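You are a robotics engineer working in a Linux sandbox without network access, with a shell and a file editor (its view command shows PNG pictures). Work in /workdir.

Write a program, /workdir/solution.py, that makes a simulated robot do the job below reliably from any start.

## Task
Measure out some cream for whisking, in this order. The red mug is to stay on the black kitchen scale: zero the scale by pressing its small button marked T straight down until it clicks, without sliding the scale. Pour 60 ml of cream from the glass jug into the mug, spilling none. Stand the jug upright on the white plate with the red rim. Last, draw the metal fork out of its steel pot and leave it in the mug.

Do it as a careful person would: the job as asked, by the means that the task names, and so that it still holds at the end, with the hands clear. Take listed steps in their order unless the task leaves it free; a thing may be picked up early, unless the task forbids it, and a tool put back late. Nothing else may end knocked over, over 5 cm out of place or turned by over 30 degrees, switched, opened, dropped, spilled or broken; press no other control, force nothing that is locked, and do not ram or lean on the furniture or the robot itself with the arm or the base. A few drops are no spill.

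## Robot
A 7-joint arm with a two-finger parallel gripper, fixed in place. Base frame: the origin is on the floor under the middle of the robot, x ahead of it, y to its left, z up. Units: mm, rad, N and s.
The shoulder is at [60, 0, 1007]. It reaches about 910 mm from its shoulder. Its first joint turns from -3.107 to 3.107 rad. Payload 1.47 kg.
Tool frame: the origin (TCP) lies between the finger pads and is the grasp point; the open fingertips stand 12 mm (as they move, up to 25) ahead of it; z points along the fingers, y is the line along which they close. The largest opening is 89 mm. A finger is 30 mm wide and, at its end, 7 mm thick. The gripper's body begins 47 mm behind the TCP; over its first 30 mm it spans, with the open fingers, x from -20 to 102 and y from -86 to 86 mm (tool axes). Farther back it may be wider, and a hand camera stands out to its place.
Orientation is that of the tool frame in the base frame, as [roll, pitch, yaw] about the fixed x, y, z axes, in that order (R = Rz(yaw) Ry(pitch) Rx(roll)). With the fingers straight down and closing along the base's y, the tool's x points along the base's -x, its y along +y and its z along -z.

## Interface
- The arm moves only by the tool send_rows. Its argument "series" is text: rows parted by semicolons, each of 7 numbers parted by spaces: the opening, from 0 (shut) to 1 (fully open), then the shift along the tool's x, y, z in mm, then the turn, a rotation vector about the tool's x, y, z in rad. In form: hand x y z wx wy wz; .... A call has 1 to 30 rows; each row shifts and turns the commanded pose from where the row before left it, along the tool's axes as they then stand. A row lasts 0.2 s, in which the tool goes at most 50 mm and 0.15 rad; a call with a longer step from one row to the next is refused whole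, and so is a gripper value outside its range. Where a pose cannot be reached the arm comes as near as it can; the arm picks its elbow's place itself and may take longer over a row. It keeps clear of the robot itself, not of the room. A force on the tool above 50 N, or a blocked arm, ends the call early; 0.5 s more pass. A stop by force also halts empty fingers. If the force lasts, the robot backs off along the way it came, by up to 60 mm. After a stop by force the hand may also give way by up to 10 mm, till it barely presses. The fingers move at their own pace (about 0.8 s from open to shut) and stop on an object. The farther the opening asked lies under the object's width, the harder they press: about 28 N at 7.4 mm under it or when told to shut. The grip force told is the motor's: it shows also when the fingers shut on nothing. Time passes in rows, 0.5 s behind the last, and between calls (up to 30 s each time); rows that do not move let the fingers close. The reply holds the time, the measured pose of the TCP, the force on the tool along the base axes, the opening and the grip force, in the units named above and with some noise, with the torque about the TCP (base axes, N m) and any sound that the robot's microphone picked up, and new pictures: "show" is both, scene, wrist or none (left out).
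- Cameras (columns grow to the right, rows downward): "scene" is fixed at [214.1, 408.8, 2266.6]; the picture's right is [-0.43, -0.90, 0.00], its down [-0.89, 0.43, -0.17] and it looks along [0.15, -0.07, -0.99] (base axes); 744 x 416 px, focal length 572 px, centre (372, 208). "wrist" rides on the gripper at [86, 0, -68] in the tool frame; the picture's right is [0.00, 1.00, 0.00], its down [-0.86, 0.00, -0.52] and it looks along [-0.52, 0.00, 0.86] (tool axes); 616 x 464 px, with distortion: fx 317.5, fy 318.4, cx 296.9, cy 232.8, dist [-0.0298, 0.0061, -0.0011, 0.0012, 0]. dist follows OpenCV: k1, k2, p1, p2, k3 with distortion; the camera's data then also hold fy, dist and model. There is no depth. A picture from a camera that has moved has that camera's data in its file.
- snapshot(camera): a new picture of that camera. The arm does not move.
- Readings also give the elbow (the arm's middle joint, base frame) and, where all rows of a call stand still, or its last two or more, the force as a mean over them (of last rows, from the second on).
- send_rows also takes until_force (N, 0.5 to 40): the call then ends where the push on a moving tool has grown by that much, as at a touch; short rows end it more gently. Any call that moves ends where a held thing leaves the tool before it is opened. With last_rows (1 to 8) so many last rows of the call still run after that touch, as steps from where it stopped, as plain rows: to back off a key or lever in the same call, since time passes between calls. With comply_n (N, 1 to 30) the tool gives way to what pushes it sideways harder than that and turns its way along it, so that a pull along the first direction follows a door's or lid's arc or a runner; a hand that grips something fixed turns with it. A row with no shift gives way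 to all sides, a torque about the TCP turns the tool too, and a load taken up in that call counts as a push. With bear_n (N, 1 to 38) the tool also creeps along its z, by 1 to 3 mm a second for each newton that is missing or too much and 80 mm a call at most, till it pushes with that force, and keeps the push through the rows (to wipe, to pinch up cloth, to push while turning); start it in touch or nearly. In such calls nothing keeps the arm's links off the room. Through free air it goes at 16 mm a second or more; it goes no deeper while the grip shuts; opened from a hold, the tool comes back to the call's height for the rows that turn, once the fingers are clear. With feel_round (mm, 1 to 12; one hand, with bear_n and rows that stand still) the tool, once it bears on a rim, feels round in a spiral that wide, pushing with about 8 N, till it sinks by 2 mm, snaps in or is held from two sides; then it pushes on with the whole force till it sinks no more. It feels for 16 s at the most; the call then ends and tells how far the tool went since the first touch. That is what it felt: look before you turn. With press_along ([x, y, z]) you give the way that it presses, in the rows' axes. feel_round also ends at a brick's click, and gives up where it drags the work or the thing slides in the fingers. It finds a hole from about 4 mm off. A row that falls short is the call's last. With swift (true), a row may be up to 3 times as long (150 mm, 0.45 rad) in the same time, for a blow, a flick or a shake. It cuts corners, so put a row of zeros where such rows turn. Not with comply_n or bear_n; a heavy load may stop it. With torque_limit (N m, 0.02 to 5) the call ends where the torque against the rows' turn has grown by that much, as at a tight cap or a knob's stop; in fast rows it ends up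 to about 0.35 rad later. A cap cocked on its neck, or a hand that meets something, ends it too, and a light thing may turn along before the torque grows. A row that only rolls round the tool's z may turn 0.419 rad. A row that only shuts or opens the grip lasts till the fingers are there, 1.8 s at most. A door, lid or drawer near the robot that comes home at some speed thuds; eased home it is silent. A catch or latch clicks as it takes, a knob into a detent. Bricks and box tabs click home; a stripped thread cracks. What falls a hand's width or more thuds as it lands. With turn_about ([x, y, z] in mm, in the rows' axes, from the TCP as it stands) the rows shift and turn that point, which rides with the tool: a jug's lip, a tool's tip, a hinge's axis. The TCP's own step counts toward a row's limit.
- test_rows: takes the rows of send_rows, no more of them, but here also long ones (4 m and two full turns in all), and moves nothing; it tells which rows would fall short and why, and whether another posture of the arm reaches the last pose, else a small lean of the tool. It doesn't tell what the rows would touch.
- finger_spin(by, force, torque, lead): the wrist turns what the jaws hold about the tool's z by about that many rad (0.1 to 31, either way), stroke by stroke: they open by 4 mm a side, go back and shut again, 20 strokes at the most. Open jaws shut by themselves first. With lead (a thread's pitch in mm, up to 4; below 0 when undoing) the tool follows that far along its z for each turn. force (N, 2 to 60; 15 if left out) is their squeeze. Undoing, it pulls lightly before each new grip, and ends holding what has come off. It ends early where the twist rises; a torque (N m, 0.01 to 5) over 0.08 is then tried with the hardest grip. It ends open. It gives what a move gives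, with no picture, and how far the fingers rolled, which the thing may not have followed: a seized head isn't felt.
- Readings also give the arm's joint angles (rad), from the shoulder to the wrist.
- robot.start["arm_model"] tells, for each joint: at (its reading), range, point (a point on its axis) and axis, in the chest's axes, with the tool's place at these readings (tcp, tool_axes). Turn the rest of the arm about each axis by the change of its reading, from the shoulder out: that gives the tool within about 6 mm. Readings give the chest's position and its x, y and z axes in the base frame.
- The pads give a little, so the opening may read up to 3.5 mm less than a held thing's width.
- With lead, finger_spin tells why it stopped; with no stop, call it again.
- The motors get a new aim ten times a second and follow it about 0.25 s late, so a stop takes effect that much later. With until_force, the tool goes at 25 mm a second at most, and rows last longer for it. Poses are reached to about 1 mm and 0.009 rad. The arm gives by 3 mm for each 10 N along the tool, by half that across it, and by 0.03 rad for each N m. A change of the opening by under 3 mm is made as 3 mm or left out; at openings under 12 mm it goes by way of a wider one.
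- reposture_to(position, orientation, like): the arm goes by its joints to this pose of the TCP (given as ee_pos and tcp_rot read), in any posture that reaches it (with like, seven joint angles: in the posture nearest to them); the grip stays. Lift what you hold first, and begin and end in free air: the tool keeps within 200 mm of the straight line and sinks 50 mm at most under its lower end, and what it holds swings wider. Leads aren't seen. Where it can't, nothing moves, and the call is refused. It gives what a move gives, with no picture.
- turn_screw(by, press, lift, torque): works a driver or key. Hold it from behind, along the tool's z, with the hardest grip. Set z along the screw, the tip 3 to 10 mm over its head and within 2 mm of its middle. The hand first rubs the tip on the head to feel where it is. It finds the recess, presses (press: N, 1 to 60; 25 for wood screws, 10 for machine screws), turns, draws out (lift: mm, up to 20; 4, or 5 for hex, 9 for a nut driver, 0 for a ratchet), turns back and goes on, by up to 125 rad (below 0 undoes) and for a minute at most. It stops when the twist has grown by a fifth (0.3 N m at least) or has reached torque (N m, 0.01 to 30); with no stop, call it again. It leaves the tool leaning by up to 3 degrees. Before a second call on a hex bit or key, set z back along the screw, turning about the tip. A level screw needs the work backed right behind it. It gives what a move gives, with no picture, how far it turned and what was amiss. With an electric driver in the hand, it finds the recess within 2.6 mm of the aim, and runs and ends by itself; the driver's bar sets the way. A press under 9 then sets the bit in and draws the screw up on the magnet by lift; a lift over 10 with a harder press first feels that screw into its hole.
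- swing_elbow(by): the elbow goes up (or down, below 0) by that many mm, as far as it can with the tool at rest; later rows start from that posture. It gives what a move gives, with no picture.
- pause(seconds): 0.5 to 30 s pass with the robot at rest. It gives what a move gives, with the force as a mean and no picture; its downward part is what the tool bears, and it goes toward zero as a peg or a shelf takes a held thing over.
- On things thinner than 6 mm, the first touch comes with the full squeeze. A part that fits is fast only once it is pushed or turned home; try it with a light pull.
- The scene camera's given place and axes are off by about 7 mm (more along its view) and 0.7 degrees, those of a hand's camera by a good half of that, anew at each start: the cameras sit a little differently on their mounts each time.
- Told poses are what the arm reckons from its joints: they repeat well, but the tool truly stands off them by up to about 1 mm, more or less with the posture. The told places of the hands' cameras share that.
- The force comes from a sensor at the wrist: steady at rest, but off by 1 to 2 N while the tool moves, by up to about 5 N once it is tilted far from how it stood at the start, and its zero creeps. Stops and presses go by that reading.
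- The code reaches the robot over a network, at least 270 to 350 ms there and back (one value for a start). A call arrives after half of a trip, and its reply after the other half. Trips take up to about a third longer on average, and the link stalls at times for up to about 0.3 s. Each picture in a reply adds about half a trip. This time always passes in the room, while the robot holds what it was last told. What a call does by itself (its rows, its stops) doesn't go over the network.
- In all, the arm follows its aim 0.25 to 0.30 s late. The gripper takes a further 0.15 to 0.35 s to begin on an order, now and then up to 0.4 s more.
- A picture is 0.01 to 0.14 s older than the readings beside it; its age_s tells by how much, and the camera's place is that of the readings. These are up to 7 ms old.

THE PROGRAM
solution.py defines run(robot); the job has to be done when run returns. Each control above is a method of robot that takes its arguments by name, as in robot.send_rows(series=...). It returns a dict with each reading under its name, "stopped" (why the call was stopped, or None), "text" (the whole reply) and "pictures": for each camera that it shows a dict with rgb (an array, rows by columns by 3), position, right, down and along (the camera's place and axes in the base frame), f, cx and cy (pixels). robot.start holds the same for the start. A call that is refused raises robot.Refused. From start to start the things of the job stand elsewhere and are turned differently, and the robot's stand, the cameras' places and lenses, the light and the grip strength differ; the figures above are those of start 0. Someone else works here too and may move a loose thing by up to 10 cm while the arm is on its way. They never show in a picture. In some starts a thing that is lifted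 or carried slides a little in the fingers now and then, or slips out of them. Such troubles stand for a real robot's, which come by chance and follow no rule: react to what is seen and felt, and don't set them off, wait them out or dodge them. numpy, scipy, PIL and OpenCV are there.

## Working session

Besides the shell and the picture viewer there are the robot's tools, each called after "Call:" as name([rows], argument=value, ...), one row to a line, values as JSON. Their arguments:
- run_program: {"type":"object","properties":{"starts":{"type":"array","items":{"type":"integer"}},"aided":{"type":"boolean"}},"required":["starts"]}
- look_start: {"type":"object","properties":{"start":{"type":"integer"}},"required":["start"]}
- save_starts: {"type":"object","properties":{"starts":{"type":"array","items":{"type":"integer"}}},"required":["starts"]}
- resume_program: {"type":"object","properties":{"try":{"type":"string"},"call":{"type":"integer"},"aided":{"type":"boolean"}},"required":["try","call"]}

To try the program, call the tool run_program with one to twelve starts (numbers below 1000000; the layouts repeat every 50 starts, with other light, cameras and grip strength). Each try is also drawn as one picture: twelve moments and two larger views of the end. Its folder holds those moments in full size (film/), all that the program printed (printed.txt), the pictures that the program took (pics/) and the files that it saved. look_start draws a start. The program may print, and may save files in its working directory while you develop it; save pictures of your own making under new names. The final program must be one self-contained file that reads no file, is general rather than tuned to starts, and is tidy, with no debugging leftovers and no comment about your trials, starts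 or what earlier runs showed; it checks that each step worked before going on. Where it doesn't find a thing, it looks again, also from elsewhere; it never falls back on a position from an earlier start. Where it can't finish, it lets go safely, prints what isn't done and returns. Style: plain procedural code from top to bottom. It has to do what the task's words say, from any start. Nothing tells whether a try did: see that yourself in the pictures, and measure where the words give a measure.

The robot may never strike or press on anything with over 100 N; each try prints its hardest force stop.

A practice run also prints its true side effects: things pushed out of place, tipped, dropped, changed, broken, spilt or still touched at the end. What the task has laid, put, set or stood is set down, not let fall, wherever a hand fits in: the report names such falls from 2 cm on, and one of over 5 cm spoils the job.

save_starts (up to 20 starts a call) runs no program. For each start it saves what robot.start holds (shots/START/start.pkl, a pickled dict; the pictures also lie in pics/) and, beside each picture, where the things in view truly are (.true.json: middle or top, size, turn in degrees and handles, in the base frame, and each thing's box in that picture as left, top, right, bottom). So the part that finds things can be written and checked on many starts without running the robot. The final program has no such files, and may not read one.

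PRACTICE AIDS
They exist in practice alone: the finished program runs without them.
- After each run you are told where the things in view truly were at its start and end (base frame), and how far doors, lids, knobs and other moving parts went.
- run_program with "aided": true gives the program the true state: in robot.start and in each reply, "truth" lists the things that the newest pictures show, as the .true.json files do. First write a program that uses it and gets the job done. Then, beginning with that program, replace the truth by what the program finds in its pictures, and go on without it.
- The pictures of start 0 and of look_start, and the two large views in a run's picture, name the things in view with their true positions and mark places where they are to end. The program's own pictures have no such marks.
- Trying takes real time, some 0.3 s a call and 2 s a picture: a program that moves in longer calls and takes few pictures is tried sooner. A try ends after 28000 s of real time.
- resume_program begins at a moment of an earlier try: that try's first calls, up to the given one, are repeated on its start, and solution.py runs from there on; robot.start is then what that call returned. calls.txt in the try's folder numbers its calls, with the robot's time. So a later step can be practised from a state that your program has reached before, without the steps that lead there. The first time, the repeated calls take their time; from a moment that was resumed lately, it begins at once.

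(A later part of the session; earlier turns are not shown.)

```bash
            if mark > 0.16:
                return foot, heading
    raise Trouble("the jug is not to be seen")


def plan_turn(jug, goal):
    """Tool poses that pinch the rim away from the handle and take the jug as near to the goal as the arm can."""
    for tilt in np.arange(0, 35, 5) * DEG:
        for turn in wrap(goal[1] - jug[1]) * np.array([1, 0.5, 0.25]):
            for heading in bearing(jug[0]) - turn / 2 + np.array([0, 20, -20, 40, -40, 60, -60]) * DEG:
                for side in (1, -1):
                    way = [(jug[0] + (goal[0] - jug[0]) * k + yaw(heading + turn * k) @ [0, side * 45.5, JUG_TOP + 5],
                            hand(heading + turn * k, tilt)) for k in np.linspace(0, 1, int(abs(turn) / 0.1) + 4)]
                    off_handle = np.cos(heading + side * 90 * DEG - jug[1]) > -0.5
                    if off_handle and all(in_reach(point + 45 * UP, axes) for point, axes in way):
                        return way, (goal[0], jug[1] + turn)
    raise Trouble("the jug is out of reach")


def turn_jug(robot, jug, goal):
    """Turn and draw the jug on the counter by its rim; gives its new place."""
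    way, reached = plan_turn(jug, goal)
    point, axes = way[0]
    move(robot, [(point + 85 * UP, axes), (point + 45 * UP, axes)], 30)
    pic = look(robot)
    foot, mark = slide(pic, glass_edges(pic), rim_outline(), jug[0], 8)
    require(mark > 0.25 and np.linalg.norm(foot - jug[0]) < 7, "the jug has moved")
    move(robot, [way[0]], 30, mm=10, until_force=6)
    require(2 < fingers_to(robot, 0) < 12, "the fingers missed the jug's rim")
    move(robot, way[1:], 0, mm=12)
    fingers_to(robot, 30)
    point, axes = tool()
    move(robot, [(point + 50 * UP, axes)], 30, mm=25)
    return reached


def holding(foot, axes, back=0.0):
    """The tool's pose that gives the jug this pose, as it now sits in the grip."""
    frame = axes @ pitch(-now["slip"][3])
    tool_axes = frame @ hand(0, GRASP_TILT)
    return foot + axes @ HANDLE_CORNER - frame @ now["slip"][:3] - back * tool_axes[:, 2], tool_axes


def carrying(place, tilt, height):
    """The tool's pose with the jug over the place, tipped about the front edge of its foot."""
    axes = yaw(place[1]) @ pitch(tilt)
    return holding(beside(place, [JUG_FOOT, 0, height]) - axes @ [JUG_FOOT, 0, 0], axes)


def track_jug(pic, slack=1.0):
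    """See by its rim how the jug sits in the grip. True if it has slid since the last look."""
    require(now["gripper_width"] > 6, "the jug has left the grip")
    frame = pic["tool"][1] @ hand(0, GRASP_TILT).T
    field, rim = glass_edges(pic), rim_outline()

    def mark(change):
        slip = now["slip"] + change
        axes = frame @ pitch(slip[:, 3])
        foot = pic["tool"][0] + slip[:, :3] @ frame.T - axes @ HANDLE_CORNER
        return support(pic, field, put(rim, foot, axes)).mean(-1) - 0.0004 * (change[:, :3] ** 2).sum(-1)

    change, fit = search(mark, np.array([4, 1.5, 4, 10 * DEG]) * slack, first=int(1500 * slack ** 2), rounds=8)
    if fit < 0.35 and slack < 2:
        return track_jug(pic, slack * 3)
    require(fit > 0.25, "the jug's rim is not to be seen in the grip")
    slid = np.linalg.norm(change[:3]) > 2.5 or abs(change[3]) > 1.2 * DEG
    if slid:
        now["slip"] = now["slip"] + change
    return slid


def face_handle(robot, jug, back, height):
    """Look at the jug from behind its handle and measure its place anew."""
    now["slip"] = np.zeros(4)
    move(robot, [holding(jug[0] + height * UP, yaw(jug[1]), back)], 40, mm=30)
    pic = look(robot)
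    foot, mark = slide(pic, glass_edges(pic), rim_outline(), jug[0], 20)
    heading, handle_mark = fit_handle([pic], foot, jug[1] + np.arange(-25, 26) * DEG)
    require(mark > 0.33 and handle_mark > 0.2, "the jug is not where it should be")
    return foot, heading


def lift_jug(robot, jug):
    """Take the jug by its handle and lift it a little; gives the place that it was taken from."""
    jug = face_handle(robot, jug, 60, 35)
    jug = face_handle(robot, jug, 38, 0)
    move(robot, [carrying(jug, 0, 0)], 40, mm=10, until_force=6)
    require(8 < fingers_to(robot, 0) < 16, "the fingers missed the jug's handle")
    track_jug(look(robot))
    now["jug_from"] = jug
    move(robot, [carrying(jug, CARRY_TILT / 2, 3), carrying(jug, CARRY_TILT, 30)], 0, mm=12, rad=0.06)
    track_jug(look(robot))
    return jug


def take_jug(robot, scale):
    """Find the jug, bring its handle round to the hand if need be, and lift it."""
    jug = find_jug(robot, scale)
    for _ in range(3):
        x, y, _ = within(scale, jug[0])
        goal = beside(scale, [np.clip(x, -205, 205), -35 if abs(x) > 135 else y, 0]), \
            scale[1] + POUR_HEADING + POUR_ROLL
        if abs(wrap(goal[1] - jug[1])) < 25 * DEG and -55 < within(goal, jug[0])[0] and y > -90:
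            break
        jug = turn_jug(robot, jug, goal)
        top = overview(robot, (jug[0], scale[1]), [0, 0, 340])
        foot, mark = slide(top, glass_edges(top), rim_outline(), jug[0], 25)
        require(mark > 0.42, "the jug did not follow the hand")
        jug = foot, fit_handle([top], foot, jug[1] + np.arange(-25, 26) * DEG)[0]
    return lift_jug(robot, jug)


def carry_over(robot, place):
    """Carry the jug to above a place, higher than the mug."""
    point, axes = tool()
    over = carrying((beside(place, [-30, 0, 0]), place[1]), CARRY_TILT, MUG_TOP + 28)
    move(robot, [(np.array([point[0], point[1], max(point[2], over[0][2])]), axes), over], 0, mm=20, rad=0.06)


def set_jug_down(robot, place):
    """Lower the jug upright till it is borne, let go and draw the hand back."""
    move(robot, [carrying((beside(place, [-20, 0, 0]), place[1]), CARRY_TILT, 35)], 0, mm=18, rad=0.06)
    for height in (22, 12):
        track_jug(look(robot))
        move(robot, [carrying(place, 6 * DEG if height > 15 else 0, height)], 0, mm=12, rad=0.06)
    if track_jug(look(robot)):
        move(robot, [carrying(place, 0, 12)], 0, mm=8, rad=0.04)
    require(not steer(robot, [carrying(place, 0, -12)], 0, mm=2, until_force=4), "the jug met no ground")
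    fingers_to(robot, 40)
    now["jug_from"] = None
    point, axes = tool()
    move(robot, [(point - 45 * axes[:, 2], axes)], 40, mm=15)


def pouring(scale, mug, tilt, before=15.0):
    """The tool's pose with the jug's lip that far before the mug's middle and its wall clear of the mug's rim."""
    heading = scale[1] + POUR_HEADING
    height = 10 + np.clip(41 - before, 0, None) * np.tan(92.6 * DEG - max(tilt, 32 * DEG)) + 0.5 * (before - 15)
    tipped = yaw(heading) @ pitch(tilt)
    lip = beside((mug, heading), [-before, 0, MUG_TOP + height])
    return holding(lip - tipped @ [JUG_RADIUS, 0, JUG_TOP], tipped @ yaw(POUR_ROLL))


def weigh(robot, scale):
    for _ in range(3):
        pic = look(robot)
        grams = read_display(pic, scale)
        if grams is not None:
            return grams, pic
    raise Trouble("the display cannot be read")


def dose(robot, scale, mug, tilt, grams):
    """Tilt on in ever finer steps till the display is about to show what is wanted; gives the last tilt."""
    begun, gain, aim = grams, 0, pouring(scale, mug, tilt)
    while grams + 0.8 * gain < WANTED - 0.3:
        missing = WANTED - grams - 2.5 * gain
        if grams == begun and missing > 40:
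            step = 1.5
        else:
            step = np.clip(0.3 * missing / GRAMS_PER_DEGREE, 0.12 if gain < 2 else 0, 0.6)
        tilt += step * DEG
        require(tilt < 95 * DEG, "the jug is empty")
        start, aim = aim, pouring(scale, mug, tilt)
        move(robot, [aim], 0, mm=10, rad=0.03, start=start)
        shown, pic = weigh(robot, scale)
        require(-3 < shown - grams < 45, "the display jumps")
        gain, grams = max(shown - grams, 0), shown
        if grams + 0.8 * gain < WANTED - 0.3:
            track_jug(pic, 0.4)
    return tilt


def pour_cream(robot, scale, mug):
    """Pour from the lifted jug till the display shows what is wanted; gives the grams."""
    def stand_by():
        return pouring(scale, mug, CARRY_TILT, 80)

    move(robot, [stand_by()], 0, mm=20, rad=0.06)
    grams, pic = weigh(robot, scale)
    track_jug(pic)
    if grams >= WANTED - 2:
        return grams
    tilt = 38 * DEG
    move(robot, [pouring(scale, mug, 30 * DEG, 35), pouring(scale, mug, tilt)], 0, mm=10, rad=0.05)
    try:
        for _ in range(4):
            tilt = dose(robot, scale, mug, tilt, grams)
            move(robot, [pouring(scale, mug, tilt - 9 * DEG)], 0, mm=15, rad=0.08, rest=4)
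            grams, pic = weigh(robot, scale)
            track_jug(pic)
            if grams >= WANTED - 2:
                break
            tilt -= 1 * DEG
            move(robot, [pouring(scale, mug, tilt)], 0, mm=8, rad=0.02)
    finally:
        steer(robot, [pouring(scale, mug, 40 * DEG), pouring(scale, mug, 30 * DEG, 35), stand_by()], 0, mm=14, rad=0.07)
    return weigh(robot, scale)[0]


def stand_jug_on_plate(robot, scale, plate):
    """Carry the jug to the plate, following it if it has moved, and see that the jug stands in its middle."""
    for _ in range(3):
        place = plate + PLATE_WELL * UP, bearing(plate, beside(scale, [0, -140, 0]))
        track_jug(look(robot))
        carry_over(robot, (beside(place, [-50, 0, 0]), place[1]))
        pic = look(robot)
        track_jug(pic)
        seen = find_plate(pic, plate, 130)
        require(seen is not None, "the plate is not to be seen past the jug")
        moved, plate = np.linalg.norm(seen - plate) > 15, seen
        if not moved:
            break
    place = plate + PLATE_WELL * UP, place[1]
    carry_over(robot, place)
    set_jug_down(robot, place)
    jug = face_handle(robot, place, 60, 35)
    plate = find_plate(look(robot), plate, 130)
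    require(plate is not None and np.linalg.norm(level(jug[0] - plate)) < 25, "the jug is not in the plate's middle")


# ---------------------------------------------------------------- the fork

def fork_axes(lean_heading):
    """z runs up the fork to its tines, y across them."""
    return yaw(lean_heading) @ pitch(FORK_LEAN)


def tines_outline():
    return np.vstack([chain([[0, y + edge, -16], [0, y + edge, 0]], 3)
                      for y in (-10.2, -3.4, 3.4, 10.2) for edge in (-0.8, 0.8)])


def pot_edges(pic):
    return edges(-np.sqrt(pic["rgb"][..., 1]), 0.6, 1.2)


def fit_fork(pic, pot, headings):
    """The way that the fork leans out of the pot, and how well its tines show there."""
    field = edges(pic["rgb"][..., 1], 6, either_way=True)
    marks = support(pic, field, put(tines_outline(), pot + yaw(headings) @ FORK_TIP, fork_axes(headings))).mean(-1)
    return headings[np.argmax(marks)], marks.max()


def find_fork(robot, scale):
    """The fork's pot, known by the size of its dark mouth, and the way that the tines lean out of it."""
    away = scale[1] + 90 * DEG
    mouth = ring(43, POT_TOP, 32)
    for offset in ([-40, 20, 480], [-160, 0, 480], [100, 0, 480]):
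        pic = overview(robot, scale, offset, 18 * DEG)
        points = grid(scale, (-340, 340), (0, 380), 3.0)
        marks = support(pic, pot_edges(pic), put(mouth, points)).mean(-1)
        pot, mark = slide(pic, pot_edges(pic), mouth, points[np.argmax(marks)], 5)
        if mark < 0.5:
            continue
        for shift in ([0, -25, 350], [-30, -50, 350]):
            pic = look_from(robot, beside((pot, scale[1]), shift), away)
            pot, mark = slide(pic, pot_edges(pic), mouth, pot, 20)
            heading, tines_mark = fit_fork(pic, pot, np.arange(-180, 180, 0.5) * DEG)
            if mark > 0.5 and tines_mark > 0.25:
                return pot, heading
    raise Trouble("the fork is not to be seen in its pot")


def fork_grip(tip, lean_heading, lean, back):
    """The tool's pose in line with a leaning fork, the camera away from the robot."""
    facing = np.cos(lean_heading - bearing(tip)) < 0
    axes = hand(lean_heading + np.pi, lean) if facing else hand(lean_heading, -lean)
    return tip - back * axes[:, 2], axes


def draw_fork(robot, scale):
    """Take the fork by its head and draw it out of the pot; gives the way that it leans."""
    pot, heading = find_fork(robot, scale)
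    move(robot, [fork_grip(beside((pot, heading), FORK_TIP), heading, FORK_LEAN, 55)], 44, mm=30)
    pic = look(robot)
    pot, mark = slide(pic, pot_edges(pic), ring(43, POT_TOP, 32), pot, 10)
    heading, tines_mark = fit_fork(pic, pot, heading + np.arange(-15, 15, 0.5) * DEG)
    require(mark > 0.5 and tines_mark > 0.2, "the fork has moved")
    tip = beside((pot, heading), FORK_TIP)
    move(robot, [fork_grip(tip, heading, FORK_LEAN, 28)], 44, mm=15)
    move(robot, [fork_grip(tip, heading, FORK_LEAN, 0)], 44, mm=8, until_force=4)
    require(3 < fingers_to(robot, 0) < 30, "the fingers missed the fork")
    move(robot, [fork_grip(tip - 5 * yaw(heading)[:, 0], heading, FORK_LEAN, 30),
                 fork_grip(tip + 125 * UP, heading, FORK_LEAN, 60)], 0, mm=12)
    require(now["gripper_width"] > 3, "the fork has left the grip")
    return heading


def put_fork_in_mug(robot, scale, mug, heading):
    """Slide the fork in, leaning much as it will rest, till its end meets the mug's floor; then let go."""
    lean = 32 * DEG
    tip = beside((mug, heading), [-24, 0, 28]) + yaw(heading) @ pitch(lean) @ [0, 0, FORK_LENGTH]
    point, axes = tool()
    above, inclined = fork_grip(tip, heading, lean, 130)
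    move(robot, [(np.array([above[0], above[1], point[2]]), inclined), (above, inclined)], 0, mm=22)
    require(now["gripper_width"] > 3, "the fork has left the grip")
    move(robot, [fork_grip(tip, heading, lean, 28)], 0, mm=14)
    steer(robot, [fork_grip(tip, heading, lean, -20)], 0, mm=2, until_force=2)
    fingers_to(robot, 45)
    point, axes = tool()
    move(robot, [(point - 80 * axes[:, 2], axes)], 45, mm=15)


# ---------------------------------------------------------------- the job

def let_go_safely(robot):
    """Put the jug back if it is still in the hand, open the fingers and draw back."""
    if now["jug_from"] and now["gripper_width"] > 6:
        carry_over(robot, now["jug_from"])
        set_jug_down(robot, now["jug_from"])
    now["jug_from"] = None
    opening = max(fingers_to(robot, max(now["gripper_width"], 40)), 40)
    point, axes = tool()
    steer(robot, [(point - 50 * axes[:, 2], axes)], opening, mm=15)


def run(robot):
    now.update(robot.start, camera_shift=np.zeros(3), slip=np.zeros(4), jug_from=None)
    point, axes = tool()
    wrist = camera(robot.start["pictures"]["wrist"])
    now.update(camera_at=(wrist["at"] - point) @ axes, camera_axes=axes.T @ wrist["axes"])

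    to_do = ["zero the scale", "pour the cream", "stand the jug on the plate", "put the fork in the mug"]
    scale = None
    for _ in range(7):
        try:
            scale = scale or find_scale(robot)
            if "zero the scale" in to_do:
                scale = zero_scale(robot, scale)
                to_do.remove("zero the scale")
            if "stand the jug on the plate" in to_do:
                plate = survey_plate(robot, scale)
                scale, mug, _ = survey_scale(robot, scale)
                take_jug(robot, scale)
                if "pour the cream" in to_do:
                    grams = pour_cream(robot, scale, mug)
                    require(grams >= WANTED - 3, "only %d g were poured" % grams)
                    print("Poured %d g of cream." % grams)
                    to_do.remove("pour the cream")
                stand_jug_on_plate(robot, scale, plate)
                to_do.remove("stand the jug on the plate")
            scale, mug, _ = survey_scale(robot, scale)
            before = weigh(robot, scale)[0]
            put_fork_in_mug(robot, scale, mug, draw_fork(robot, scale))
            overview(robot, scale, [-40, -90, 400])
            require(weigh(robot, scale)[0] > before + 15, "the scale does not bear the fork")
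            print("All done.")
            return
        except (Trouble, robot.Refused) as trouble:
            print("While trying to %s: %s." % (to_do[0], trouble))
            try:
                let_go_safely(robot)
            except (Trouble, robot.Refused) as more:
                print("While letting go: %s." % more)
    print("Not done: %s." % ", ".join(to_do))
E
cat > h.py <<'E'
import importlib,sys,glob,pickle,time,json,os
import numpy as np,cv2
from scipy.spatial.transform import Rotation
import dev
from mont import mont
from sol import *
import sol
mounts=pickle.load(open('tmp/mounts.pkl','rb'))
RUNS=sorted(glob.glob('runs/013_*'))+['runs/012_start28']
def runinfo(d):
    L=dev.runlog(d); T={t['name']:t for t in L[0]['truth']}; o,K=dev.kframe(T); o=-K@np.round(K.T@-o,-1); o[2]=870
    return L,T,(o,np.radians(T['kitchen scale']['yaw']))
def getpic(l,d):
    pic=camera(dev.loadpic(l['file']),mounts[d][:3]); pic['tool']=np.array(l['ee_pos']),Rotation.from_euler('xyz',l['tcp_rot']).as_matrix(); return pic
last={}
_search=sol.search
def spy(*a,**k):
    r=_search(*a,**k); last.setdefault('m',[]).append(round(float(r[1]),2)); return r
sol.search=spy
def marks():
    return last.pop('m',[])
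E
cat > t1.py <<'E'
from h import *
for i in range(40):
    s=dev.load(i); T=dev.truth(i); o,K=dev.kframe(T); o[2]=870; a=np.radians(T['kitchen scale']['yaw']); print(i,end=' ')
    for k,p in s['pictures'].items():
        t0=time.time(); r=spot_scale(camera(p)); m=sorted(marks())[::-1]
        print(k[0],None if r is None else ((r[0]-o).round().astype(int).tolist(),round(wrap(r[1]-a)/DEG)),m[:3],len(m),end=' | ')
    print()
E
python3 t1.py
```

```text
0 s ([17, 6, -6], 0) [0.77, 0.42, 0.33] 5 | w ([-1, 1, -12], 0) [0.7, 0.44, 0.21] 8 | 
1 s ([15, 1, -4], 0) [0.78, 0.44, 0.26] 8 | w ([2, 1, -6], 1) [0.69, 0.44, 0.23] 12 | 
2 s ([-6, 16, -13], 0) [0.78, 0.44, 0.04] 7 | w ([-6, -6, -4], 0) [0.7, 0.44, 0.26] 10 | 
3 s ([7, -5, 4], 0) [0.73, 0.43, 0.13] 5 | w ([6, 1, -5], 0) [0.73, 0.45, 0.23] 8 | 
4 s ([10, 10, -9], 0) [0.78, 0.42, 0.33] 10 | w ([-1, 4, 1], 0) [0.66, 0.15, 0.11] 3 | 
5 s ([6, 14, -2], 0) [0.79, 0.44, 0.26] 12 | w ([3, 1, -7], 0) [0.75, 0.46, 0.27] 6 | 
6 s ([114, -123, 1051], -89) [0.33, 0.32, 0.24] 9 | w ([5, 2, -3], 0) [0.68, 0.43, 0.22] 4 | 
7 s ([9, -13, -1], 1) [0.78, 0.47, 0.04] 3 | w ([-4, 0, 2], 0) [0.68, 0.24, 0.23] 9 | 
8 s ([-19, -10, 1], -1) [0.78, 0.44, 0.2] 7 | w ([2, 1, -2], 0) [0.71, 0.22, 0.15] 7 | 
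9 s ([0, -7, -5], -1) [0.74, 0.42, 0.18] 6 | w ([3, -1, -10], 0) [0.59, 0.49, 0.23] 6 | 
10 s ([179, 525, 309], 22) [0.26, 0.26, 0.21] 5 | w ([-1, -1, 1], -1) [0.73, 0.46, 0.23] 8 | 
11 s ([2, -9, 1], -1) [0.75, 0.43, 0.18] 3 | w ([9, -6, -6], -1) [0.7, 0.22, 0.17] 6 | 
12 s ([20, -6, -7], 0) [0.75, 0.42, 0.25] 12 | w ([0, 1, -2], 1) [0.61, 0.47, 0.44] 11 | 
13 s ([13, 4, 11], 0) [0.75, 0.4, 0.3] 9 | w ([2, 2, -15], 0) [0.69, 0.14, 0.14] 10 | 
14 s ([-7, 13, -16], -1) [0.76, 0.44, 0.17] 10 | w ([1, 1, -4], 0) [0.64, 0.42, 0.2] 11 | 
15 s ([0, -7, -2], 0) [0.76, 0.43, 0.29] 6 | w ([0, -3, 1], -1) [0.63, 0.42, 0.22] 3 | 
16 s ([6, 3, -6], -1) [0.73, 0.4, 0.31] 6 | w ([4, 3, 3], 0) [0.65, 0.31, 0.26] 12 | 
17 s ([9, 6, -26], -1) [0.76, 0.43, 0.3] 5 | w ([322, -85, -143], -137) [0.33, 0.23, 0.22] 12 | 
18 s ([-8, -6, -14], 0) [0.76, 0.42, 0.33] 12 | w ([1, 3, -6], 0) [0.62, 0.42, 0.15] 5 | 
19 s ([-3, -1, 6], 0) [0.75, 0.42, 0.26] 12 | w ([1, 0, -10], 0) [0.7, 0.44, 0.23] 7 | 
20 s ([9, 13, 3], 1) [0.76, 0.42, 0.34] 6 | w ([5, -4, -9], -1) [0.73, 0.45, 0.11] 6 | 
21 s ([-4, 22, -3], 0) [0.68, 0.43, 0.31] 12 | w ([-2, -2, -6], 0) [0.72, 0.28, 0.21] 12 | 
22 s ([5, -12, -7], -1) [0.75, 0.44, 0.3] 5 | w ([-6, -3, 1], 0) [0.7, 0.44, 0.25] 12 | 
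23 s ([4, -16, 5], 1) [0.77, 0.45, 0.29] 6 | w ([3, -6, -5], 0) [0.75, 0.47, 0.3] 10 | 
24 s ([7, 4, -2], 0) [0.76, 0.41, 0.36] 12 | w ([3, -2, -6], -1) [0.69, 0.45, 0.27] 8 | 
25 s ([-10, 5, 3], 0) [0.75, 0.4, 0.29] 7 | w ([-1, 3, -6], 0) [0.68, 0.29, 0.17] 10 | 
26 s ([17, -10, -3], -1) [0.76, 0.42, 0.28] 12 | w ([1, -2, -8], 0) [0.63, 0.21, 0.2] 8 | 
27 s ([-1, -9, -5], 1) [0.77, 0.42, 0.36] 12 | w ([1, -5, -5], 0) [0.73, 0.45, 0.25] 8 | 
28 s ([5, -4, 0], 0) [0.72, 0.41, 0.27] 12 | w ([-2, 1, 2], 0) [0.71, 0.21, 0.18] 4 | 
29 s ([13, 15, 7], 1) [0.76, 0.44, 0.11] 11 | w ([0, 1, -7], 0) [0.7, 0.45, 0.25] 8 | 
30 s ([6, 8, -6], 0) [0.77, 0.46, 0.31] 10 | w ([1, 1, 6], 0) [0.74, 0.46, 0.31] 12 | 
31 s ([8, 5, -1], 0) [0.69, 0.17, 0.15] 9 | w ([-7, -6, -2], 0) [0.75, 0.45, 0.14] 8 | 
32 s ([5, -12, 0], 0) [0.74, 0.44, 0.31] 7 | w ([-3, -4, 4], 0) [0.7, 0.45, 0.27] 4 | 
33 s ([2, 11, -14], 1) [0.78, 0.43, 0.23] 10 | w ([3, 1, -3], 0) [0.69, 0.43, 0.27] 12 | 
34 s ([1, -14, -1], -2) [0.76, 0.44, 0.25] 8 | w ([7, -2, -11], 0) [0.69, 0.45, 0.26] 6 | 
35 s ([4, 6, -3], 0) [0.74, 0.26, 0.25] 11 | w ([0, 0, -4], 0) [0.73, 0.45, 0.16] 6 | 
36 s ([0, -1, 4], 0) [0.77, 0.42, 0.26] 5 | w ([0, 4, -6], 0) [0.56, 0.23, 0.14] 3 | 
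37 s ([-6, 3, -2], 0) [0.76, 0.42, 0.31] 6 | w ([0, 0, -4], -1) [0.71, 0.28, 0.2] 5 | 
38 s ([8, 15, -8], -1) [0.77, 0.43, 0.13] 3 | w ([-1, 1, -8], 0) [0.75, 0.46, 0.32] 12 | 
39 s ([-6, 7, 8], 0) [0.77, 0.43, 0.04] 3 | w ([1, 5, -8], 0) [0.69, 0.45, 0.15] 5 | 
```

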